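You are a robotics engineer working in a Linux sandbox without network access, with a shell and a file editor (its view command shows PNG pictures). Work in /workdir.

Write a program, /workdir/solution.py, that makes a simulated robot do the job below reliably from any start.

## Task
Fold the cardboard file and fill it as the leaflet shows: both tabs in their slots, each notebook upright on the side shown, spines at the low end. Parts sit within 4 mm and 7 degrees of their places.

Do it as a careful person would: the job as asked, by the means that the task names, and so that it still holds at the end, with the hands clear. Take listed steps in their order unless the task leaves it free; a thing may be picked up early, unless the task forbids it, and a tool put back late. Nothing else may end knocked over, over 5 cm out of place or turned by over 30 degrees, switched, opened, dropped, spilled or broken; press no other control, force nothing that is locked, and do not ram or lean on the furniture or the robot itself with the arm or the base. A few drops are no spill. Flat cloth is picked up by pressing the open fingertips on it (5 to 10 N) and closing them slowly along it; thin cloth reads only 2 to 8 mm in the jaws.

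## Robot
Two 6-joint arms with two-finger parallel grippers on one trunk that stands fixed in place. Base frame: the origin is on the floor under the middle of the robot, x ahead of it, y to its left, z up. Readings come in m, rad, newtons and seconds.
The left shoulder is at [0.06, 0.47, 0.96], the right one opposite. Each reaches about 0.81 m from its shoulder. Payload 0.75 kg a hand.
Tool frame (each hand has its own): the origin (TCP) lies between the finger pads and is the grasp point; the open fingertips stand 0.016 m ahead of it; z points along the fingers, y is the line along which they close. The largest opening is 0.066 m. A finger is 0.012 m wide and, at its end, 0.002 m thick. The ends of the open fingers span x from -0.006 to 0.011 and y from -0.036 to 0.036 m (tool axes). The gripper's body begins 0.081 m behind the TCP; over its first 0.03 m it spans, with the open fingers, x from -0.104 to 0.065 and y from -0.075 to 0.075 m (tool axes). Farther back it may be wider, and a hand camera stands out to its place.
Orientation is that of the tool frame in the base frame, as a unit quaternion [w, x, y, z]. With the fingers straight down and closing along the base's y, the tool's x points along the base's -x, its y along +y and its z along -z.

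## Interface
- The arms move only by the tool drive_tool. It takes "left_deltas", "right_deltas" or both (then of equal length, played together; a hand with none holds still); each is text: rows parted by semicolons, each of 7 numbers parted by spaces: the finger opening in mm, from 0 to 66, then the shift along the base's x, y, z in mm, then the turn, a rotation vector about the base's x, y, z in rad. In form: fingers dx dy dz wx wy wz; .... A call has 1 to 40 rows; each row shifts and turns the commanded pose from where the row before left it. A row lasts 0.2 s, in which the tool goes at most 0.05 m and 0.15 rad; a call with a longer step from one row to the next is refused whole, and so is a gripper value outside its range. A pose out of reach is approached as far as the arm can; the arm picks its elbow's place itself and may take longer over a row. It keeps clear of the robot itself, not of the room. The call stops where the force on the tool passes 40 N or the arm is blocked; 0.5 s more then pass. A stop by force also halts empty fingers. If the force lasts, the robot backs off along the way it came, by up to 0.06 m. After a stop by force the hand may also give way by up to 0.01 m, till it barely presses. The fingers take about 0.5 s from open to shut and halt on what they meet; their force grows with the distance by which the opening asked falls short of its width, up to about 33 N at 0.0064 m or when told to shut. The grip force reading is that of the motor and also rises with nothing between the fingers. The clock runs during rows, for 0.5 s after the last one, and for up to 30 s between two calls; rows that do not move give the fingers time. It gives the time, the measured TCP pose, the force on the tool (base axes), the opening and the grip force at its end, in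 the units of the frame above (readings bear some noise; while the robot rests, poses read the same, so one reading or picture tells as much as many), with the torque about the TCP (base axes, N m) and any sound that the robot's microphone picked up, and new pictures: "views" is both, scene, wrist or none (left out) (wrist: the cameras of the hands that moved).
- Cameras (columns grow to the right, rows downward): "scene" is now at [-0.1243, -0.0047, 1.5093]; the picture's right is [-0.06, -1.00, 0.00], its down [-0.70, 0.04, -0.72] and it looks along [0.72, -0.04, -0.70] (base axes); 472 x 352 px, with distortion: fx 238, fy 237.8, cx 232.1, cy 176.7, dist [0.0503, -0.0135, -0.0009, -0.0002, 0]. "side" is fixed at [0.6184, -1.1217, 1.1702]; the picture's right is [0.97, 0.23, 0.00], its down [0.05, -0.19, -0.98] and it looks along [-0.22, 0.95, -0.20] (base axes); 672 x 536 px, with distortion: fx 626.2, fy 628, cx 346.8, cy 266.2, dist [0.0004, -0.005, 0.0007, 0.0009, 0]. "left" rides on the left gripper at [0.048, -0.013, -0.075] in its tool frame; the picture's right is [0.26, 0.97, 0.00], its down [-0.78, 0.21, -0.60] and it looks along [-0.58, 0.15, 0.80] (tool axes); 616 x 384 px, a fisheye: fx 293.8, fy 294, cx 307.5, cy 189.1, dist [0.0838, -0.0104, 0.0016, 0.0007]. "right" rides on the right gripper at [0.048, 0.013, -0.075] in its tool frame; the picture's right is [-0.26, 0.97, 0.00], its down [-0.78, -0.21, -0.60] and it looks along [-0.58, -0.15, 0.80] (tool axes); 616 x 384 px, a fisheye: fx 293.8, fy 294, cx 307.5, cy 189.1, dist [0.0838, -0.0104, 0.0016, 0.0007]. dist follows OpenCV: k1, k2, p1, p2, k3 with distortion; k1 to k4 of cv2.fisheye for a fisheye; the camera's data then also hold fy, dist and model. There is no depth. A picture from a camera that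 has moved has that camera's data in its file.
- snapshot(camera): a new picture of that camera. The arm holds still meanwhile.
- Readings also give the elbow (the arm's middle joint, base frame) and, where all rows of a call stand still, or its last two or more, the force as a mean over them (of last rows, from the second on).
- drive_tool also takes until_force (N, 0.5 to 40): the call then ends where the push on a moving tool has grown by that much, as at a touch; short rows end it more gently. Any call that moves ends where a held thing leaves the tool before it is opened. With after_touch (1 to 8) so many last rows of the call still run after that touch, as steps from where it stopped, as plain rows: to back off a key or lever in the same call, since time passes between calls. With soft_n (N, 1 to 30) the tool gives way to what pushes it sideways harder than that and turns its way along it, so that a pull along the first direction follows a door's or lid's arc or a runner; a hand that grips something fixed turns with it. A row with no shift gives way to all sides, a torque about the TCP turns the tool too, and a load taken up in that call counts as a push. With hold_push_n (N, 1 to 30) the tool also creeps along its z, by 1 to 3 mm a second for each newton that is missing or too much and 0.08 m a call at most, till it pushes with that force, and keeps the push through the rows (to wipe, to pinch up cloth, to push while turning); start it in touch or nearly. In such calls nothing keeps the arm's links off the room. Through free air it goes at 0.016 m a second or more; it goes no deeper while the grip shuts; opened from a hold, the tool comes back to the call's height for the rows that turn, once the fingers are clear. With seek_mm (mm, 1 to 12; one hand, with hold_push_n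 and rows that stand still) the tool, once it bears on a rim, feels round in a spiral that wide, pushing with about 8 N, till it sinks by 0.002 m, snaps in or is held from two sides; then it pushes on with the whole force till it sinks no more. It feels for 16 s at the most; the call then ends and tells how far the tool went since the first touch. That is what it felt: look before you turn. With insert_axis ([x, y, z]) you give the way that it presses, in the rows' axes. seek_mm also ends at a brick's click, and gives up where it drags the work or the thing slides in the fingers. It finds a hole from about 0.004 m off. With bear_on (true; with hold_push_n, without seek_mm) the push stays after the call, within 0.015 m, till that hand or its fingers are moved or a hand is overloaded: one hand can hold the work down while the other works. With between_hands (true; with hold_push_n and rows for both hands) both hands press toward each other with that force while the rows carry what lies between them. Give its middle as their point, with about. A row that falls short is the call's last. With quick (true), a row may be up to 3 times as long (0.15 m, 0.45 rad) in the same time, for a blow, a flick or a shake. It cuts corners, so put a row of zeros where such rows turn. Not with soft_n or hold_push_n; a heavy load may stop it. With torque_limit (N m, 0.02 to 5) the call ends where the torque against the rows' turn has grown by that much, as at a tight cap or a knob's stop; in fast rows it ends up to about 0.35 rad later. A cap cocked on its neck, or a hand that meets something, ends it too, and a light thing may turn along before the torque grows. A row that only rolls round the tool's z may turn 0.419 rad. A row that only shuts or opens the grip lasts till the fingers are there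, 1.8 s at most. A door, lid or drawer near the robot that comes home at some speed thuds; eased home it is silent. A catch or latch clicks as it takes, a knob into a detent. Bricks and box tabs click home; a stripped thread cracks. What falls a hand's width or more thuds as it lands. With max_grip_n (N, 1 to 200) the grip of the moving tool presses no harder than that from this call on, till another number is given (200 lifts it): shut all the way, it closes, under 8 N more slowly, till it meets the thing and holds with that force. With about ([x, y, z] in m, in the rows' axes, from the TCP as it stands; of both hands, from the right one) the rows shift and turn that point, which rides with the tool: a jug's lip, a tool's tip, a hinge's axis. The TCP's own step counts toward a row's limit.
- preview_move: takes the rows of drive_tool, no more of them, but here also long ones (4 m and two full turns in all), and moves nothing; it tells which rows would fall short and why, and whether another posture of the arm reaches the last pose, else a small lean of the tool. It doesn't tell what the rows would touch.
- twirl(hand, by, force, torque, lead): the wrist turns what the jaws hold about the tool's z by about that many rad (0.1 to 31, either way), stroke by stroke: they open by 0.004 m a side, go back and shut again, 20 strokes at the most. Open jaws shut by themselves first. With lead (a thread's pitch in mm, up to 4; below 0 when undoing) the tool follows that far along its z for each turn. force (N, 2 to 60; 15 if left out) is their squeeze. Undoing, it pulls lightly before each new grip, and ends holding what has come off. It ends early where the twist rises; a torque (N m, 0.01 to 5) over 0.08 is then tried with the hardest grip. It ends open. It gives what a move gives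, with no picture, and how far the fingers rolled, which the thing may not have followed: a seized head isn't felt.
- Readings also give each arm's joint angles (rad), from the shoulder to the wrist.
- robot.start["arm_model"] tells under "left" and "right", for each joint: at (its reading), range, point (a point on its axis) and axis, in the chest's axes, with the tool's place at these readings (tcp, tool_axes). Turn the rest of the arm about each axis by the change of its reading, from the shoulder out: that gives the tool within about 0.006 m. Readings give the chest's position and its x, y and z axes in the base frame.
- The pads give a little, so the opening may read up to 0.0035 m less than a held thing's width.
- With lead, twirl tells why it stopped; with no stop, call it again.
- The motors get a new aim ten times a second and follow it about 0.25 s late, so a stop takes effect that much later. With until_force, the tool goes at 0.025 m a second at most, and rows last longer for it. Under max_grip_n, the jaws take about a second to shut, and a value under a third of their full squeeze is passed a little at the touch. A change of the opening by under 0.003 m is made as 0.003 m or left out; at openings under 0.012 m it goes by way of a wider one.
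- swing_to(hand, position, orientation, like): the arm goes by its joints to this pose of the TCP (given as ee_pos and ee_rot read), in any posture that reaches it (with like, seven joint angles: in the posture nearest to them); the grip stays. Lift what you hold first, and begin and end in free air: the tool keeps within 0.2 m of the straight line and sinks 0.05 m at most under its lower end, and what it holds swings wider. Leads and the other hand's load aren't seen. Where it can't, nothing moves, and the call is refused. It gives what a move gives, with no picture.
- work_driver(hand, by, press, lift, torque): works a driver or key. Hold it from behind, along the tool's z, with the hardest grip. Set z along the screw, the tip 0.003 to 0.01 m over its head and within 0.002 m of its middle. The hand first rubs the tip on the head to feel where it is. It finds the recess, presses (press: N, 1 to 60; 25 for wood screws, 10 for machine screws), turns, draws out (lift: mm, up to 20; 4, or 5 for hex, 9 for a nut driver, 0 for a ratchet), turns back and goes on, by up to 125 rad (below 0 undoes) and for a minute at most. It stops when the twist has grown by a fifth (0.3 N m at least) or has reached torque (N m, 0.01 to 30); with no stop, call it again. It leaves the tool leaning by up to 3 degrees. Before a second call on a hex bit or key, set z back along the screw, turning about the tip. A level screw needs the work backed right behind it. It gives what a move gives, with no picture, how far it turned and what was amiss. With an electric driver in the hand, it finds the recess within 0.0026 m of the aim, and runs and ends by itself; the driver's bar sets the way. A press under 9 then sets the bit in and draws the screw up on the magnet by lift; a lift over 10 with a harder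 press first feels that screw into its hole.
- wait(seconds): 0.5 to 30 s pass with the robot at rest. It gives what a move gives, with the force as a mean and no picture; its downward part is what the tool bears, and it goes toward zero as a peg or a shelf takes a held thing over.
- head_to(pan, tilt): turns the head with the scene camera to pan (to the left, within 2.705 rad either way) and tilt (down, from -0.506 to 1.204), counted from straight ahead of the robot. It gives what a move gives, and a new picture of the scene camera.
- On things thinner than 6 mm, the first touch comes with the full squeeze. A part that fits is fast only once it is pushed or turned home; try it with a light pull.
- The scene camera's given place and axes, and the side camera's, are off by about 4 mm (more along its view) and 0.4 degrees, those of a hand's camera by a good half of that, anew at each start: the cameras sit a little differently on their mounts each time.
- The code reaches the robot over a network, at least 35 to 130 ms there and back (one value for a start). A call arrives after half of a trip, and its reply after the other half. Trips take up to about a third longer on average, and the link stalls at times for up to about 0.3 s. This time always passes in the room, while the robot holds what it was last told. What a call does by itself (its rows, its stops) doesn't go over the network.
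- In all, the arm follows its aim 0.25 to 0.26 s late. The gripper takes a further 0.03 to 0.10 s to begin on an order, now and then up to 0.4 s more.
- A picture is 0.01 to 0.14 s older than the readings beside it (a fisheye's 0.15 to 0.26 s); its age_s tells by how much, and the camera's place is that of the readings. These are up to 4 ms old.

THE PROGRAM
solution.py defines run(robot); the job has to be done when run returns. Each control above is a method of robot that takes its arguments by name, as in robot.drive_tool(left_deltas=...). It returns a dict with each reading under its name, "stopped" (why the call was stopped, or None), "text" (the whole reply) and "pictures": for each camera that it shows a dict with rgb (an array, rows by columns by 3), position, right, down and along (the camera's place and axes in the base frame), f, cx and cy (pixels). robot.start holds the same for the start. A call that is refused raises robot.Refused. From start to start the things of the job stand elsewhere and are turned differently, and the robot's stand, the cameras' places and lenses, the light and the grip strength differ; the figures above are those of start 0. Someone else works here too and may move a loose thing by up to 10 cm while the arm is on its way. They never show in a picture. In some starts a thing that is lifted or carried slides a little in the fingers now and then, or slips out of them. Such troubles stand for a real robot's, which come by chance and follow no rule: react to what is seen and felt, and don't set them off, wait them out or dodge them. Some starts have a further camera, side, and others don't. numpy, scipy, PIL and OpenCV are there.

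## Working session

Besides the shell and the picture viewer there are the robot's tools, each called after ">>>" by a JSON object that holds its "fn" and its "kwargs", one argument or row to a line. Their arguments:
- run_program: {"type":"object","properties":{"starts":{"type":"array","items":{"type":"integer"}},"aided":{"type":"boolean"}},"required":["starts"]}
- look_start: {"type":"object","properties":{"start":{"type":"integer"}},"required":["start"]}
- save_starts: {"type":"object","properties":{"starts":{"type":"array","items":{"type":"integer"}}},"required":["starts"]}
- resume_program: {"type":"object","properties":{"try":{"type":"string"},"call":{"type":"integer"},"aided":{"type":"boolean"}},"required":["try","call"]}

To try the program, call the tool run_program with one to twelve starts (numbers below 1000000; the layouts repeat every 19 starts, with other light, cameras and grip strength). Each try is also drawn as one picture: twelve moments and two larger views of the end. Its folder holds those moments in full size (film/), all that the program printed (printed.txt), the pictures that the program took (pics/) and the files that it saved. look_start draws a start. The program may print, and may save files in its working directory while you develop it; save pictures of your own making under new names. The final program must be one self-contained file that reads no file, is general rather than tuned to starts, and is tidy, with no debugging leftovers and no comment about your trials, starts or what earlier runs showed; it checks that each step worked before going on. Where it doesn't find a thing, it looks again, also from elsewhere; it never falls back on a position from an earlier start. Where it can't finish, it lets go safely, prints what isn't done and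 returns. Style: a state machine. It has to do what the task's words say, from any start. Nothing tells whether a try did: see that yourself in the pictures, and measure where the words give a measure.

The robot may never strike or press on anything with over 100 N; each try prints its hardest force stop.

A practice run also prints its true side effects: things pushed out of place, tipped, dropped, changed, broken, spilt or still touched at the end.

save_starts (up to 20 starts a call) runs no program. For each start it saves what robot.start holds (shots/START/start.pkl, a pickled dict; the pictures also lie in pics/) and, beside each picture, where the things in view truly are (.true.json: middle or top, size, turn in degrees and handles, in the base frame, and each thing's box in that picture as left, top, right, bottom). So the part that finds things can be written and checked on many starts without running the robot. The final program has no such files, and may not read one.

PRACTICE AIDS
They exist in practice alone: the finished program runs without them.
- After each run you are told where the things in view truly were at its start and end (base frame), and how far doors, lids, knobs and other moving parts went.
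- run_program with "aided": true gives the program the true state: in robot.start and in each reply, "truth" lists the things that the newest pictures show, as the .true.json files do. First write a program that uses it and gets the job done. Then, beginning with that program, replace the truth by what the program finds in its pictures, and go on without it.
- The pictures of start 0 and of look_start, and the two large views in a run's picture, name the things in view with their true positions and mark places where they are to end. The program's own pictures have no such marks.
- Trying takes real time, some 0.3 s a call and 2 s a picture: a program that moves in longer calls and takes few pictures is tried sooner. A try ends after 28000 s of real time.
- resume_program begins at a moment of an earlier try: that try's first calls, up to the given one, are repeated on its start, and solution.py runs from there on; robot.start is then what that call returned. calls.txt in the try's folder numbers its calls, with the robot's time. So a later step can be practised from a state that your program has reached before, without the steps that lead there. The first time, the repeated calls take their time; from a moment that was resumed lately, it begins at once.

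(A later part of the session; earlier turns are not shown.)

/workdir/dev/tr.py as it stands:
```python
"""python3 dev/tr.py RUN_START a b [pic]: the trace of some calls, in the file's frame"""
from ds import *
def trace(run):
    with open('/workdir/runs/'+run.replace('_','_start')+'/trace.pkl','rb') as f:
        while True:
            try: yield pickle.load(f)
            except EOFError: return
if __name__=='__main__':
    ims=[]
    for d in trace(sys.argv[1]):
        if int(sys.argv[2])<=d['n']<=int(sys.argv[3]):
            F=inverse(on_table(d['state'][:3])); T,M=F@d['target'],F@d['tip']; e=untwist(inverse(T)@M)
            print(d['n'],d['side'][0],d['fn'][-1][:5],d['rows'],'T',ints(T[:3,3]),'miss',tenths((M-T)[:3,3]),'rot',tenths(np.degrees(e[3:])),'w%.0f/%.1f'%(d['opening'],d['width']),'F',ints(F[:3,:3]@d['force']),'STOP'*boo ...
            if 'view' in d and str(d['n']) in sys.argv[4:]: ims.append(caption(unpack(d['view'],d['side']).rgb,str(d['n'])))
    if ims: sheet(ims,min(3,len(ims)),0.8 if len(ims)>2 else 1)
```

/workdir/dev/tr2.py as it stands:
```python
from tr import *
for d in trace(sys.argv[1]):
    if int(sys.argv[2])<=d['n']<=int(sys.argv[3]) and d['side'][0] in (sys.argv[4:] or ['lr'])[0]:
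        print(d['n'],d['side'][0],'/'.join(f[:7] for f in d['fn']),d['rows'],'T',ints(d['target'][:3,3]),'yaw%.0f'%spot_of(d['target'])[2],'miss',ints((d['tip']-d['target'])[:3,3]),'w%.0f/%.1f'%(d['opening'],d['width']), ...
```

```bash
cd /workdir; ls; wc -l src/*.py; ls runs | tail -8
```

```text
dev
pics
runs
shots
solution.py
src
start0
   128 src/10_base.py
    66 src/20_kin.py
   179 src/30_card.py
   197 src/40_view.py
   111 src/45_fit.py
   135 src/50_room.py
   216 src/55_arm.py
   110 src/57_cal.py
   405 src/60_moves.py
   168 src/65_books.py
   137 src/68_survey.py
   121 src/70_plan.py
   130 src/75_eyes.py
   286 src/80_job.py
  2389 total
091_start213
091_start243
091_start244
091_start247
092_start213
092_start244
092_start247
092_start250
```

```bash
cd /workdir; cut -c1-220 runs/092_start244/out.txt | head -120
```

```text
  54 begin                        @362,268,-39 F 0/0/0 S 0/0/0 L 0/0/0 T 0/0/0 REFUSED swing_to it found no way there; nothing moved
  72 slide l 360,200,-80          @362,268,-39 F 0/0/0 S 0/0/0 L 0/0/0 T 0/0/0 SHORT left hand out of reach, approached as far as the arm can: row 1 (row 1: the arm would meet the robot SHORT left hand out of reach, appr
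  90 slide l 360,200,-80          @404,246,-39 F 0/0/0 S 0/0/0 L 0/0/1 T 0/0/0 SHORT left hand out of reach, approached as far as the arm can: row 1 (row 1: the arm would meet the robot SHORT left hand out of reach, appr
 110 lift first low ear:0(0.42)   @405,246,-38 F 0/29/0 S 0/0/0 L 0/0/1 T 0/0/0 
 128 slide l 480,140,-20          @482,138,-20 F 0/29/0 S 0/0/0 L 1/0/0 T 0/0/0? 
 155 lift first side:0(0.31)      @489,139,-19 F 23/29/0 S 1/0/0 L 0/0/0 T 0/0/0? v4 
 175 lift second low ear:0(0.43)  @492,137,-19 F 23/29/0 S 0/30/0 L 0/0/0 T 0/0/0? 
 199 lift second side:0(0.25)     @496,133,-20 F 23/29/0 S 22/30/0 L 1/0/0 T 0/0/0? 
 217 slide l 440,160,-10          @443,162,-10 F 23/29/0 S 22/30/0 L 0/0/0 T 0/0/0? 
 240 raise first side:6(0.24)     @446,163,-9 F 51/29/0 S 22/30/0 L 0/0/0 T 0/0/0 
 264 fold first side:0(0.42)      @449,161,-9 F 65/16/0 S 22/30/0 L 0/1/0 T 0/0/0? 
 283 slide l 420,120,-10          @424,115,-11 F 65/16/0 S 22/30/0 L 0/0/0 T 0/0/0? 
 308 raise second side:0(0.44)    @419,121,-11 F 62/16/0 S 46/30/0 L 0/0/0 T 0/0/0? 
 333 fold second side:0(0.33)     @423,117,-11 F 62/16/0 S 64/17/0 L 0/1/0 T 0/0/0 e3 
 353 slide l 400,220,-30          @400,219,-30 F 62/16/0 S 63/17/0 L 0/1/0 T 0/0/0 
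 372 slide l 400,240,-30          @400,239,-30 F 62/16/0 S 63/17/0 L 0/0/0 T 0/0/0 
 391 fold first tall ear:2(0.40)  @408,248,-31 F 58/16/61 S 63/17/0 L 1/0/0 T 0/0/0 !fste+10 
 408 fold second tall ear:2(0.21) @408,254,-34 F 58/16/60 S 63/17/62 L 0/0/0 T 0/0/0 
 429 fold first low ear:2(0.22)   @408,254,-34 F 58/16/60 S 63/17/62 L 0/0/0 T 0/0/0 v3 SHORT left hand out of reach, approached as far as the arm can: row 4 (row 4: the arm would meet the robot SHORT left hand out of re
 450 fold first low ear:2(0.22)   @408,254,-34 F 58/16/60 S 63/17/62 L 0/0/0 T 0/0/0 v3 SHORT left hand out of reach, approached as far as the arm can: row 4 (row 4: the arm would meet the robot SHORT left hand out of re
 471 fold first low ear:2(0.21)   @408,254,-34 F 58/16/60 S 63/17/62 L 0/0/0 T 0/0/0 v3 SHORT left hand out of reach, approached as far as the arm can: row 4 (row 4: the arm would meet the robot SHORT left hand out of re
 492 fold first low ear:2(0.21)   @408,254,-34 F 58/16/60 S 63/17/62 L 0/0/0 T 0/0/0 v3 SHORT left hand out of reach, approached as far as the arm can: row 4 (row 4: the arm would meet the robot SHORT left hand out of re
 513 fold first low ear:2(0.21)   @408,254,-34 F 58/16/60 S 63/17/62 L 0/0/0 T 0/0/0 v3 SHORT left hand out of reach, approached as far as the arm can: row 4 (row 4: the arm would meet the robot SHORT left hand out of re
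 532 fold first low ear:0(0.08)   @425,258,-38 F 58/16/60 S 62/17/62 L 0/0/0 T 0/0/0 v3 SHORT left hand out of reach, approached as far as the arm can: row 4 (row 4: the arm would meet the robot SHORT left hand out of re
END (look)  sim 987 real 1052 cpu 231
```

```bash
cd /workdir; cat src/80_job.py
```

```text
# ------------------------------------------------------------------ the job

class Job:
    """A state machine: each state is a method that does its part and gives the next state."""

    MOST_TRIES, MOST_TROUBLES = 6, 20

    def __init__(self, robot):
        self.robot, self.room = robot, Room()
        self.left, self.right = Arm(robot, 'left', self.room), Arm(robot, 'right', self.room)
        self.left.partner, self.right.partner = self.right, self.left
        self.eyes, self.planner = Eyes(robot, self.room), Planner(self.room, self.left, self.right)
        self.working = self.holder = self.watcher = self.load = self.doubted = None
        self.calibrated = self.lost = False
        self.state = self.expected = None
        self.clicked, self.filed = set(), {}
        self.tries, self.slides, self.troubles = Counter(), 0, 0

    def run(self, state):
        while state and self.troubles < self.MOST_TROUBLES + 4:
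            try:
                state = state()
            except (Trouble, self.robot.Refused) as trouble:
                print('Trouble:', trouble)
                self.troubles += 1
                state = partial(self.recover, trouble) if self.troubles <= self.MOST_TROUBLES else self.finish

    # ------------------------------------------------------------- states

    def survey(self):
        for arm in (self.left, self.right):
            arm.park()
        self.believe(self.eyes.survey(elsewhere=self.troubles > 0))
        return self.calibrate

    def calibrate(self):
        for arm, count, distances in ((self.left, 9, (280, 380)), (self.right, 6, (300, 500))):
            calibrate(self.use(arm), self.room, self.state, self.eyes.chance, count, distances)
            self.use(None)
            if spot_distance(self.state[:3], self.eyes.sight_file(self.state, 112, 48)) > 12:
                raise Trouble('the blank was moved while it was measured')
        self.calibrated = True
        return self.inspect

    def search(self):
        self.use(None)
        sighted = np.r_[self.eyes.sight_file(self.expected, 320, 180), self.expected[3:]]
        self.room.file_states = [self.state, self.expected, sighted]
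        return partial(self.inspect, sighted)

    def inspect(self, sighted=None):
        expected = self.expected if sighted is None else sighted
        guesses = [expected, np.r_[expected[:3], self.state[3:]], self.state]
        guesses += [altered(expected, fold.result) for e in (LOW, TALL) if latched(expected, e) and e not in self.clicked
                    for fold in FOLDS if fold.name == f'curl the {END_WORD[e]} wall']
        guesses = [guess for i, guess in enumerate(guesses) if all(abs(guess - other).max() > 3 for other in guesses[:i])]
        coming = [fold for fold in FOLDS if not fold.done(expected)][:1]
        creases = {name for name, slot in SLOT.items() if abs(expected - self.state)[slot] > 8}
        creases |= {name for fold in coming for name in list(fold.result)[:1]}
        self.believe(self.eyes.find_file(self.use(self.left), guesses, creases))
        for book in self.filed.values():
            self.room.put(book, self.eyes.find_book(self.left, book, self.place(book)))
        self.eyes.look_round()
        return self.decide

    def decide(self):
        steps = [fold for fold in FOLDS if not fold.done(self.state) and not self.filed]
        steps += [book for book in list(self.filed.values())[-1:] if not self.in_place(book, 3.2) and self.tries[book.name] < 3]
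        steps += [book for book in BOOKS if book.name not in self.filed]
        if not steps or self.tries[steps[0].name] >= self.MOST_TRIES:
            return self.finish
        step = steps[0]
        ease = self.planner.best_ease(step, self.state, self.state[None, :3])[0]
        if ease < EASY - 0.03 and self.slides < 3 and not self.filed:
            coming = [later for later in steps[:4] if later is not BOOKS[1]]
            found = self.planner.relocation(coming, self.state)
            if found:
                return partial(self.slide, *found)
        self.slides = 0
        self.tries[step.name] += 1
        return partial(self.fold if isinstance(step, Fold) else self.fetch, step)

    def slide(self, arm, script):
        self.slides += 1
        self.expected = np.r_[spot_of(on_table(self.state[:3]) @ script.carried[-1]), self.state[3:]]
        self.perform(arm, script)
        return self.inspect

    def fold(self, fold):
        way = self.choose_way(fold)
        self.expected = altered(self.state, fold.result)
        clicks = self.left.clicks + self.right.clicks
        self.perform(*self.planner.ways(fold, self.state)[way])
        if self.left.clicks + self.right.clicks > clicks:
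            self.clicked |= {e for e in (LOW, TALL) if ('inner', e) in fold.result and latched(self.expected, e)}
        return self.inspect

    def fetch(self, book):
        """Take a notebook from where it stands and carry it to a gate near the file."""
        arm = self.use(self.right)
        if self.tries[book.name] > 1 and book.name not in self.filed:
            self.eyes.sight_book(book)
        frame = self.eyes.find_book(arm, book, self.room.books[book.name])
        self.room.put(book, frame)
        grip, gate, out = way = self.planner.ways_to_load(book)[self.choose_way(book)]
        margins = self.planner.book_margins(book, way, self.state[None, :3])[..., 0]
        flip, posture = np.unravel_index(margins.argmax(), margins.shape)
        tip = frame @ book_hold(book, *grip) @ (FLIP if flip else HERE)
        arm.travel(arm.reach.joints(hover(tip))[posture])
        self.confirm(book_view(arm.look(), book, self.room.hiding(book)), partial(book_outline, book, frame), frame)
        arm.grip(44, FULL)
        if not arm.move(tip, step=8):
            raise Trouble(f'the hand met something over the {book.name} notebook')
        self.load = Load(arm, book, frame)
        self.load.take()
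        route = book_route(book, frame, self.place(book)[None], gate, out)[0]
        self.load.bring(*route[1:5], step=6)
        self.filed.pop(book.name, None)
        self.load.bring(*route[5:12])
        return partial(self.insert, book, way_in(book, gate))

    def insert(self, book, stops):
        """Lower the notebook into the file, while the other hand's camera watches."""
        load, arm = self.load, self.load.arm
        for frame in self.place(book) @ stops:
            self.room.reserved += [standing(frame, book.size), *arm.boxes(frame @ load.hold)]
        self.watch(load.frame, fit_held_book)
        if not load.can_follow(self.place(book) @ stops, Room()):
            raise Trouble(f'the {book.name} notebook has turned too far in the fingers')
        load.bring(*self.place(book) @ stops[:3], step=8)
        self.room.put(book, self.place(book))
        for _ in range(3):
            self.watch(load.frame, fit_held_book)
            if load.lower(*self.place(book) @ stops[2:], up(self.place(book), 4)):
                return partial(self.seat, book)
            load.reach(up(load.frame, stops[2][2, 3] + TABLE - load.frame[2, 3]), 6)
        raise Trouble(f'the {book.name} notebook does not go into the file')

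    def seat(self, book):
        """Stand the notebook on the file's floor, and shift it until it is seen to be in its place."""
        load = self.load
        for corrections in range(5):
            load.set_down(self.place(book))
            self.watch(self.place(book), fit_book)
            if corrections == 4 or misplaced(book, load.frame, self.state) < 1.8 + 0.2 * corrections:
                break
            load.take()
            load.reach(up(load.frame, 14), 3)
            load.lower(*[up(self.place(book), height) for height in (14, 9, 4)])
        self.let_go()
        return self.inspect

    def recover(self, trouble):
        self.expected = self.state if self.load else self.expected
        self.let_go()
        if not self.calibrated:
            return self.survey
        self.lost = isinstance(trouble, Lost) and not self.lost
        return self.search if self.lost else self.inspect

    def finish(self):
        self.let_go()
        self.use(None)
        if self.state is None:
            print('Not done: nothing was folded or filled.')
            return
        undone = [fold.name for fold in FOLDS if not fold.done(self.state)]
        undone += [f'put the {book.name} notebook in its place' for book in BOOKS if not self.in_place(book, 4)]
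        print('Not done: ' + '; '.join(undone) + '.' if undone else 'The file is folded and filled.')

    # ------------------------------------------------------------ helpers

    def believe(self, state):
        for name, book in self.filed.items():
            self.room.put(book, on_table(state[:3]) @ inverse(on_table(self.state[:3])) @ self.room.books[name])
        self.state = self.expected = state
        self.room.file_states = [state]

    def place(self, book):
        return on_table(self.state[:3]) @ book.place

    def in_place(self, book, within):
        return book.name in self.filed and misplaced(book, self.room.books[book.name], self.state) < within

    def confirm(self, view, outline, frame):
        """Make sure from the hand's camera that a thing has not been moved, unless it was just found there again."""
        doubted, self.doubted = self.doubted, None
        if (doubted is None or spot_distance(doubted, spot_of(frame)) > 5) and not self.eyes.still_there(view, outline, frame):
            self.expected, self.doubted = self.state, spot_of(frame)
            raise Trouble('what the hand came for does not look as it did')

    def watch(self, frame, fit):
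        """Measure the notebook at the hand, and the file, with the other hand's camera."""
        load, self.watcher = self.load, self.load.arm.partner
        load.seen_at(self.eyes.find_book(self.watcher, load.book, frame, fit))
        self.believe(self.eyes.find_file(self.watcher, [self.state], (), [standing(load.frame, load.book.size)]))

    def let_go(self):
        """Take the hands off whatever they are at. A notebook in the air is first stood somewhere."""
        arm, watcher, load = self.working, self.watcher, self.load
        self.watcher = None
        if watcher:
            watcher.travel(PARKED)
        self.room.reserved, self.load = [], None
        if load:
            load.leave(self.room)
            if misplaced(load.book, self.room.books[load.book.name], self.state) < 25:
                self.filed[load.book.name] = load.book
        elif arm:
            arm.push = np.zeros(3)
            arm.grip(WIDE)
            if self.room.distance(arm.tip[:3, 3]) < 50:
                arm.move(back(arm.tip, 40), up(back(arm.tip, 40), 40), step=10)
        self.release_hold()

    def use(self, arm):
        """Only one arm is over the table at a time."""
        if self.working not in (None, arm):
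            self.working.park()
        self.working = arm
        return arm

    def choose_way(self, step):
        ease = self.planner.ease(step, self.state, self.state[None, :3])[:, 0]
        if ease.max() < BARELY:
            raise Trouble(f'no room to {step.name}')
        worth = [min(e, 0.3) - 0.005 * way - 0.06 * self.tries[step.name, way] - (e < BARELY) for way, e in enumerate(ease)]
        way = int(np.argmax(worth))
        self.tries[step.name, way] += 1
        return way

    def perform(self, arm, script):
        """Play a script on the file, while the other hand holds it if need be."""
        turned = self.approach(self.use(arm), script)
        view = arm.look().balance(self.state[:2]).but(boxes=self.eyes.in_the_way(arm))
        self.confirm(view, partial(contour, self.state), on_table(self.state[:3]))
        self.room.file_states = [self.state, self.expected]
        if script.holds:
            hold = script.holds[script.hold_margins(arm, self.state[None, :3]).argmax()]
            self.holder = arm.partner
            self.play(self.holder, hold, self.approach(self.holder, hold))
            if not CARD - 3.5 < self.holder.width < 4 * CARD:
                raise Trouble('the other hand missed the side')
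        self.play(arm, script, turned)
        self.release_hold()
        arm.grip(WIDE)

    def approach(self, arm, script):
        """Go to where a script begins, in the posture that suits it best; gives the way round of the hand."""
        margins = script.margins(arm, self.state[None, :3])[..., 0]
        flip, posture = np.unravel_index(margins.argmax(), margins.shape)
        turned = FLIP if flip else HERE
        arm.travel(arm.reach.joints(on_table(self.state[:3]) @ script.path()[0] @ turned)[posture])
        return turned

    def play(self, arm, script, turned):
        arm.grip(script[0][2]['opening'], FULL)
        halted = False
        for i, (action, args, options) in enumerate(script):
            if action == 'go_on_alone':
                self.release_hold()
                continue
            if action != 'move':
                getattr(arm, action)(*args)
                continue
            tips = on_table(self.state[:3]) @ np.array(args) @ turned
            first = np.linalg.norm((tips - arm.tip)[:, :3, 3], axis=1).argmin() if halted else 0
            opening = np.broadcast_to(arm.opening if options['opening'] is None else options['opening'], len(tips))[first:]
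            halted = not arm.move(*tips[first:], **{**options, 'opening': opening})
            if halted and i < script.approach:
                raise Trouble('the hand met something on its way to the card')

    def release_hold(self):
        arm, self.holder = self.holder, None
        if arm:
            arm.press(0)
            arm.grip(26)
            arm.move(back(arm.tip, 85))
            arm.grip(WIDE)
            arm.park()


def run(robot):
    job = Job(robot)
    job.run(job.survey)
```

```bash
cd /workdir; cat src/70_plan.py; cat src/55_arm.py
```

```text
# ---------------------------------------------------------------- planning

SPOTS = grid(np.arange(260, 620, 20), np.arange(-140, 480, 20), np.arange(-180, 180, 10))
EASY, BARELY = 0.22, 0.08


class Planner:
    """Tells how easily a step is done with the file at some spot, and where to take the file if it is not."""

    def __init__(self, room, left, right):
        self.room, self.left, self.right = room, left, right

    def ways(self, fold, state):
        """The left arm works; where the file has to be held, the arms may also change parts."""
        scripts = fold.moves(state)
        return [(self.left, script) for script in scripts] + [(self.right, script) for script in scripts if script.holds]

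    def script_ease(self, arm, script, shape, spots):
        ease = script.margins(arm, spots).max((0, 1))
        if len(script.carried) > 1:
            swept = carry(np.array(script.carried[1:]), shape).reshape(-1, 3)
            fair = np.flatnonzero(ease > 0)
            ease[fair[self.room.clearance(carry(on_table(spots[fair]), swept)).min(1) < 6]] = 0
        if script.holds:
            fair = ease > 0
            ease[fair] = np.minimum(ease[fair], script.hold_margins(arm, spots[fair]).max(0))
        return ease

    def carry_margins(self, book, grip, routes):
        """How easily the right arm takes a notebook along some routes: by flip, wrist posture and route."""
        hold, room = book_hold(book, *grip), self.room.without(*[other.name for other in (*filed_before(book), book)])
        own = box_distance(carry(hold @ np.array([HERE, FLIP]), BODY[:, :3]), *standing(HERE, book.size)) - BODY[:, 3]
        tips = np.concatenate([routes[:, :1] @ hover(hold), routes @ hold], 1)
        strong = 0.5 * self.right.reach.spare_torque(tips[:, 4:], book.weight).min(1)
        margins = np.minimum(self.right.reach.margins(tips, room, straightest=0.05), strong)
        return np.minimum(margins, 0.35 + 0.03 * own.min(1)[:, None, None])

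    def ways_to_load(self, book):
        """Each grip with each gate, and with the shortest way out that suits it."""
        outs = self.room.books[book.name] @ WAYS_OUT
        gaps = self.room.without('rack', *self.room.books).clearance(carry(outs[:, 2:4], outline_of(book.size))).min((1, 2))
        worth = np.array([self.carry_margins(book, grip, outs).max((0, 1)) for grip in book.grips])
        worth = np.minimum(worth, 0.3) - 0.02 * np.arange(len(outs)) - (gaps < min(12, gaps[0]))
        return [(grip, gate, way) for grip, way in zip(book.grips, worth.argmax(1)) for gate in book.gates]

    def book_margins(self, book, way, spots):
        grip, gate, out = way
        files, frame = on_table(spots), self.room.books[book.name]
        if self.carry_margins(book, grip, frame @ WAYS_OUT[out, None]).max() < 0:
            return np.zeros((2, 2, len(spots)))
        routes = book_route(book, frame, files @ book.place, gate, out)
        outlines = carry(routes[:, :12], outline_of(book.size))
        clear = self.room.without(*[other.name for other in (*filed_before(book), book)]).clearance(outlines[:, 5:]).min((1, 2)) > 12
        for box in FILE_BOXES + [standing(other.place, other.size) for other in filed_before(book)]:
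            gaps = box_distance(carry(inverse(files)[:, None], outlines), *box).min(-1)
            clear &= (gaps[:, 2:].min(1) > np.minimum(12, gaps[:, 0] - 2)) & ((gaps[:, 0] > 0) | (out == 0))
        return self.carry_margins(book, grip, routes) * clear

    def ease(self, step, state, spots):
        """The ease of each way to do a step, at each spot."""
        if isinstance(step, Book):
            return np.array([self.book_margins(step, way, spots).max((0, 1)) for way in self.ways_to_load(step)])
        shape = shape_of(state)
        return np.array([self.script_ease(*way, shape, spots) for way in self.ways(step, state)])

    def best_ease(self, step, state, spots):
        """The ease of the best way at each spot; the file stays at one spot for both notebooks."""
        ease = np.full(len(spots), 0.4)
        for part in BOOKS if isinstance(step, Book) else [step]:
            fair = ease > 0
            ways = self.ease(part, state, spots[fair])
            ease[fair] = np.minimum(ease[fair], (np.minimum(ways, 0.4) - 0.003 * np.arange(len(ways))[:, None]).max(0))
        return ease

    def rank_spots(self, steps, state, spots):
        """A merit for each spot: it must suit the first step, and is the better the more of the next it suits."""
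        merit, left = np.zeros(len(spots)), np.arange(len(spots))
        for i, step in enumerate(steps):
            ease = self.best_ease(step, state, spots[left])
            merit[left] += np.where(ease > BARELY / 2, ease + (ease > EASY), 0) * 0.5 ** i
            left = left[ease > BARELY / 2]
            left = left[np.argsort(-merit[left])[:1500]]
            if not len(left):
                break
            if isinstance(step, Fold):
                state = altered(state, step.result)
        return merit

    def slide(self, state, spot):
        """The arm and the script that take the file to a spot, or None. It may turn early or late on the way."""
        here, shape = on_table(state[:3]), shape_of(state)
        gap = min(4, self.room.clearance(carry(here, shape)).min() - 1)
        for powers in ((1, 1, 1), (0.5, 0.5, 2), (2, 2, 0.5)):
            route = state[:3] + spot_way(state[:3], spot) * np.linspace(0, 1, 8)[:, None] ** powers
            if self.room.holds(shape, route[1:], gap).all():
                scripts = ways_to_slide(state, inverse(here) @ on_table(route))
                for arm in (self.left, self.right):
                    for script in scripts:
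                        if script.margins(arm, state[None, :3]).max() > 0.17:
                            return arm, script
        return None

    def relocation(self, steps, state):
        """The best slide that makes the next steps easier, or else one that leads toward it; None to stay."""
        spots = np.vstack([state[:3], SPOTS[self.room.holds(shape_of(state), SPOTS)]])
        merit = self.rank_spots(steps, state, spots)
        worth = merit - 2e-4 * spot_distance(spots, state[:3])
        better = np.flatnonzero(worth > worth[0] + 0.04)
        better = better[np.argsort(-worth[better])]
        if not len(better):
            return None
        nearer = np.argsort(spot_distance(spots, spots[better[0]]))
        nearer = nearer[:np.flatnonzero(nearer == 0)[0]]
        for i in (*better[:20], *better[20:620:6], *nearer[:1200:8]):
            found = self.slide(state, spots[i])
            if found:
                return found
        return None



# ------------------------------------------------------------------ an arm

WIDE, FULL = 66, 200
# The joints are soft and stick. What each falls short of its aim, in rad:
SAG = np.array([0, 2.9, 2, 10, 8, 0]) * 1e-3        # per N m of the arm's weight
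GIVE = np.array([2.3, 2.9, 2, 10, 8, 0]) * 1e-3     # per N m of a push
STICK = np.array([3, 8, 9.5, 5, 6.5, 4.5]) * 1e-3   # against the way it turns
BIND = np.array([0, 1.2, 0, 0, 0, 0]) * 1e-3        # the same, per N m
PARKED = np.array([0, *bend(300, 340), 0, np.pi - 0.4 - sum(bend(300, 340)), 0])


def raised(side, joints, height=1200):
    """The same posture with the wrist high above everything."""
    wrist = chain(side, joints)[2][3] - SHOULDER[side]
    high = joints.copy()
    high[1:3] = bend(np.clip(np.hypot(*wrist[:2]), 250, 450), max(height - SHOULDER[side][2], min(wrist[2], 370)))
    pitch = joints[4] + np.cos(joints[3]) * (joints - high)[1:3].sum()
    high[4] = np.clip(pitch, LOWEST[4] + 0.15, HIGHEST[4] - 0.15)
    return high


class Arm:
    """Takes the fingertips to poses in the base frame, aiming ahead by what the joints fall short."""

    def __init__(self, robot, side, room):
        self.robot, self.side, self.room = robot, side, room
        self.reach, self.reply, self.partner = Reach(side), robot.start, None
        picture = robot.start['pictures'][side]
        self.mount = inverse(self.read_pose()) @ camera_place(picture)
        self.lens = View(picture, self.mount, free_of_fingers(side))
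        self.opening, self.push, self.load, self.clicks = WIDE, np.zeros(3), 0, 0
        self.settle()

    def call(self, control, **arguments):
        self.reply = getattr(self.robot, control)(**arguments)
        self.clicks += len(re.findall(r'heard:.*click', self.reply['text']))

    def read(self, name):
        return self.reply[f'{self.side}_{name}']

    def read_pose(self):
        return pose(Rotation.from_quat(np.roll(self.read('ee_rot'), -1)).as_matrix(), 1000 * np.array(self.read('ee_pos')))

    @property
    def joints(self):
        q = np.delete(self.read('joint angles'), 2)
        slopes, miss = jacobian(self.side, q), (self.read_pose() - forward(self.side, q))[:3, 3]
        return q + np.linalg.solve(slopes.T @ slopes + 2e4 * np.eye(6), slopes.T @ miss)

    @property
    def tip(self):
        return self.reach.tip(self.joints)

    @property
    def target(self):
        return self.reach.tip(self.goal)

    @property
    def width(self):
        return 1000 * self.read('opening')

    def camera(self, joints, errors=None):
        reach = self.reach if errors is None else Reach(self.side, errors)
        return reach.tip(joints) @ inverse(TIP) @ self.mount @ twist(reach.errors[12:])

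    def boxes(self, tip):
        """Boxes round the fingers, the hand and the links, with the fingertips at some pose."""
        _, axes, points = chain(self.side, self.nearest(tip))
        boxes = [(tip @ shift(z=-48), np.array([18, 45, 50])), (tip @ shift(-22, 0, -165), np.array([92, 80, 72]))]
        for a, b in ((points[1], points[2]), (points[2], points[3])):
            boxes.append((hand((a + b) / 2, b - a, axes[1]), np.array([45, 45, np.linalg.norm(b - a) / 2 + 45])))
        return boxes

    def nearest(self, tip):
        both = self.reach.joints(tip)
        return both[abs(both - self.goal).sum(1).argmin()]

    def settle(self):
        self.goal, self.way, self.bias = self.joints, np.zeros(6), np.zeros(6)
        self.aim = forward(self.side, self.lead())

    def relax(self):
        """Aim so that the hand neither pushes nor moves."""
        aim, self.load = self.aim, 0
        self.settle()
        self.aim = aim
        self.move(self.target)

    def lead(self):
        torque = jacobian(self.side, self.goal).T / 1000
        weight, push = weight_torque(self.side, self.goal) - self.load * torque @ Z, torque @ self.push
        pushed = 0.6 * np.clip(push / 3, -1, 1)
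        way = pushed + (1 - abs(pushed)) * self.way
        return self.goal + self.bias - SAG * weight + GIVE * push + way * (STICK + BIND * abs(weight + push))

    def row(self, tip, opening):
        joints = self.nearest(tip)
        self.way = np.clip(self.way + (joints - self.goal) / 0.0015, -1, 1)
        self.goal, self.opening = joints, min(opening, WIDE)
        led = forward(self.side, self.lead())
        way, turn = led[:3, 3] - self.aim[:3, 3], turn_between(self.aim, led)
        part = 1 / max(1, np.linalg.norm(way) / 49, np.linalg.norm(turn) / 0.148)
        self.aim = pose(rotation(part * turn) @ self.aim[:3, :3], self.aim[:3, 3] + part * way)
        return '%.1f %.3f %.3f %.3f %.6f %.6f %.6f' % (self.opening, *part * way, *part * turn)

    def drive(self, rows, **options):
        self.call('drive_tool', **{f'{self.side}_deltas': '; '.join(rows)}, **options)
        if self.reply['stopped'] or 'out of reach' in self.reply['text']:
            self.settle()
        return not self.reply['stopped']

    def move(self, *tips, opening=None, step=20, angle=0.1, **options):
        """Go through these poses; false if something is in the way."""
        plan, start = [], self.target
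        for tip, width in zip(tips, np.broadcast_to(self.opening if opening is None else opening, len(tips))):
            plan += [(between, width) for between in fill_in(start, [tip], step, angle)]
            start = tip
        while plan:
            if self.drive([self.row(*part) for part in plan[:40]], **options):
                plan = plan[40:]
            elif 'left the tool' in self.reply['text'] and not self.load:
                row = re.search(r'stopped in row (\d+)', self.reply['text'])
                plan = plan[int(row[1]) if row else 40:]
            else:
                return False
        return True

    def trim(self, before):
        """From now on aim off by what the joints fall short; those at rest since before may have to be turned back."""
        miss = self.goal - self.joints
        way = self.way * np.where(miss * np.sign(self.way) < -0.001, 0.4, 1) + miss / STICK
        self.way = np.where(abs(self.goal - before) < 0.003, np.clip(way, -1, 1), self.way)
        self.bias = np.clip(self.bias + miss * (abs(self.way) == 1), -0.02, 0.02)

    def grip(self, opening, force=None, **options):
        self.opening = min(opening, WIDE)
        self.drive([f'{self.opening:.1f} 0 0 0 0 0 0'], **options, **({'max_grip_n': force} if force else {}))

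    def press(self, newtons):
        """Lean on what is under the fingertips."""
        tip, before = self.target, self.way
        torque = jacobian(self.side, self.goal).T @ (-newtons * Z) / 1000
        after = np.where(abs(GIVE * torque) > 0.001, np.sign(torque), before)
        rows = []
        for t in (0.25, 0.5, 0.75, 1):
            self.push, self.way = -t * newtons * Z, before + t * (after - before)
            rows.append(self.row(tip, self.opening))
        self.drive(rows)

    def loosen(self):
        self.push = np.zeros(3)
        self.move(shift(z=5) @ self.target, opening=self.width + 8)

    def pause(self, seconds):
        self.call('wait', seconds=seconds)

    def swing(self, joints, halvings=3):
        start = self.joints
        self.goal, self.way, self.bias = joints, np.clip((joints - start) / 0.01, -1, 1), np.zeros(6)
        led = np.clip(self.lead(), LOWEST, HIGHEST)
        self.aim = forward(self.side, led)
        try:
            self.call('swing_to', hand=self.side, position=(self.aim[:3, 3] / 1000).tolist(), like=np.insert(led, 2, 0).tolist(),
                      orientation=np.roll(Rotation.from_matrix(self.aim[:3, :3]).as_quat(), 1).tolist())
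        except self.robot.Refused as refusal:
            self.settle()
            if not halvings:
                raise Trouble(f'the {self.side} arm may not swing there: {refusal}') from refusal
            self.swing((start + joints) / 2, halvings - 1)
            self.swing(joints, halvings - 1)
        if self.reply['stopped']:
            self.partner.reply = self.reply
            self.partner.settle()
            self.settle()
            if halvings:
                self.swing(start, 0)
            raise Trouble(f'the {self.side} arm was stopped on its way')

    def balls(self, postures):
        """Balls round the open hand and the forearm, for each of some postures."""
        tips = np.array([self.reach.tip(joints) for joints in postures])
        forearm = SHOULDER[self.side] + np.linspace(*self.reach.elbow_and_wrist(tips), 6, axis=1)
        centres = np.hstack([carry(tips, OPEN_HAND[:, :3]), forearm])
        return np.insert(centres, 3, np.r_[OPEN_HAND[:, 3], [45] * 6], 2)

    def gaps(self, stops):
        """How near the arm comes to anything as it swings through some postures, and its balls on the way."""
        balls = self.balls(np.vstack([np.linspace(a, b, 16) for a, b in zip(stops, stops[1:])]))
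        other_arm = ball_gaps(balls, self.partner.balls([self.partner.goal])[0]).min(-1)
        return np.minimum(self.room.distance(balls[..., :3]) - balls[..., 3], other_arm).min(1), balls

    def slack(self, stops):
        """By how much the arm keeps farther from everything than it should, swinging on through these postures."""
        gaps, balls = self.gaps([self.goal, *stops])
        near_ends = [gaps[i] - 3 + 0.15 * np.linalg.norm(balls - balls[i], axis=-1).max(1) for i in (0, -1)]
        return (gaps - np.minimum(np.minimum(*near_ends), 55)).min()

    def travel(self, joints):
        """Go to these joint angles by the shortest way that is clear."""
        rise, descend = raised(self.side, self.goal), raised(self.side, joints)
        both = self.reach.joints(shift(z=90) @ self.reach.tip(joints))
        over = np.clip(both[abs(both - joints).sum(1).argmin()], LOWEST + 0.05, HIGHEST - 0.05)
        routes = [[*leave, *arrive, joints] for leave in ([], [rise]) for arrive in ([], [over], [descend], [descend, over])]
        for stop in max([*routes, [PARKED, joints]], key=lambda stops: min(self.slack(stops), 0) - 0.5 * len(stops)):
            self.swing(stop)

    def park(self):
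        for stop in (raised(self.side, self.goal, 1300), PARKED):
            if abs(stop - self.goal).max() > 0.05:
                self.swing(stop)

    def look(self):
        """A picture of the hand's camera; the fingers must be wide open."""
        self.grip(WIDE, views='wrist')
        return View(self.reply['pictures'][self.side], self.camera(self.joints), self.lens.usable)
```

```bash
cd /workdir; grep -n "fold first low ear" runs/092_start244/out.txt | head -1 | cut -c1-900; python3 dev/tr2.py 092_244 408 430 l 2>&1 | cut -c1-260 | head -50
```

```text
19: 429 fold first low ear:2(0.22)   @408,254,-34 F 58/16/60 S 63/17/62 L 0/0/0 T 0/0/0 v3 SHORT left hand out of reach, approached as far as the arm can: row 4 (row 4: the arm would meet the robot SHORT left hand out of reach, approached as far as the arm can: row 1 (row 1: the arm would meet the robot SHORT left hand out of reach, approached as far as the arm can: row 1 (row 1: the arm would meet the robot
408 l look/grip 1 T 353,146,922 yaw-45 miss 0,0,1 w66/65.8 F -1,6,1 
410 l travel/swing 1 T 287,247,1019 yaw-34 miss -1,5,-5 w66/65.8 F 0,0,-3 
411 l travel/swing 1 T 270,256,823 yaw-46 miss 0,0,0 w66/65.8 F 0,-1,2 
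412 l look/grip 1 T 270,256,823 yaw-46 miss -1,0,-1 w66/65.8 F 0,-2,3 
413 l fold/grip 1 T 270,256,823 yaw-46 miss -1,0,-1 w24/23.7 F 0,-1,3 
414 l fold/move 1 T 270,256,823 yaw-46 miss -1,0,-1 w24/23.7 F 0,0,2 
415 l fold/move 7 T 289,285,768 yaw-46 miss -10,-14,29 w24/23.7 F -1,-1,2 
416 l fold/grip 1 T 279,271,796 yaw-46 miss 0,0,0 w0/0.0 F 0,-2,2 
417 l fold/move 23 T 323,276,775 yaw-161 miss -44,-4,21 w0/0.0 F -1,-1,2 
418 l fold/pause 1 T 279,271,796 yaw-46 miss 0,0,0 w0/0.0 F -1,-1,2 
419 l fold/move 31 T 307,288,776 yaw-99 miss -28,-16,20 w0/0.0 F 0,-2,1 
420 l fold/grip 1 T 279,272,796 yaw-46 miss 0,0,0 w14/14.0 F -1,0,3 
421 l fold/move 10 T 288,260,831 yaw-99 miss -2,4,-3 w14/14.0 F -1,0,-4 
422 l fold/grip 1 T 288,260,831 yaw-99 miss -2,3,-2 w66/66.0 F 0,1,-4 
423 l travel/swing 1 T 303,255,1019 yaw-81 miss 0,-1,-1 w66/66.0 F 0,-2,-3 
424 l travel/swing 1 T 369,413,924 yaw139 miss -6,0,-3 w66/66.0 F -6,-2,0 
425 l look/grip 1 T 369,413,924 yaw139 miss -6,0,-3 w66/66.0 F -6,-2,0 
426 l travel/swing 1 T 383,128,986 yaw-5 miss -1,0,2 w66/66.0 F -2,6,-1 
427 l look/grip 1 T 383,128,986 yaw-5 miss 0,-1,2 w66/66.0 F -1,3,2 
428 l travel/swing 1 T 357,183,1027 yaw-5 miss -1,-2,-2 w66/66.0 F 3,-8,2 
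429 l look/grip 1 T 357,183,1027 yaw-5 miss -1,-2,-3 w66/66.0 F 3,-9,1 
```

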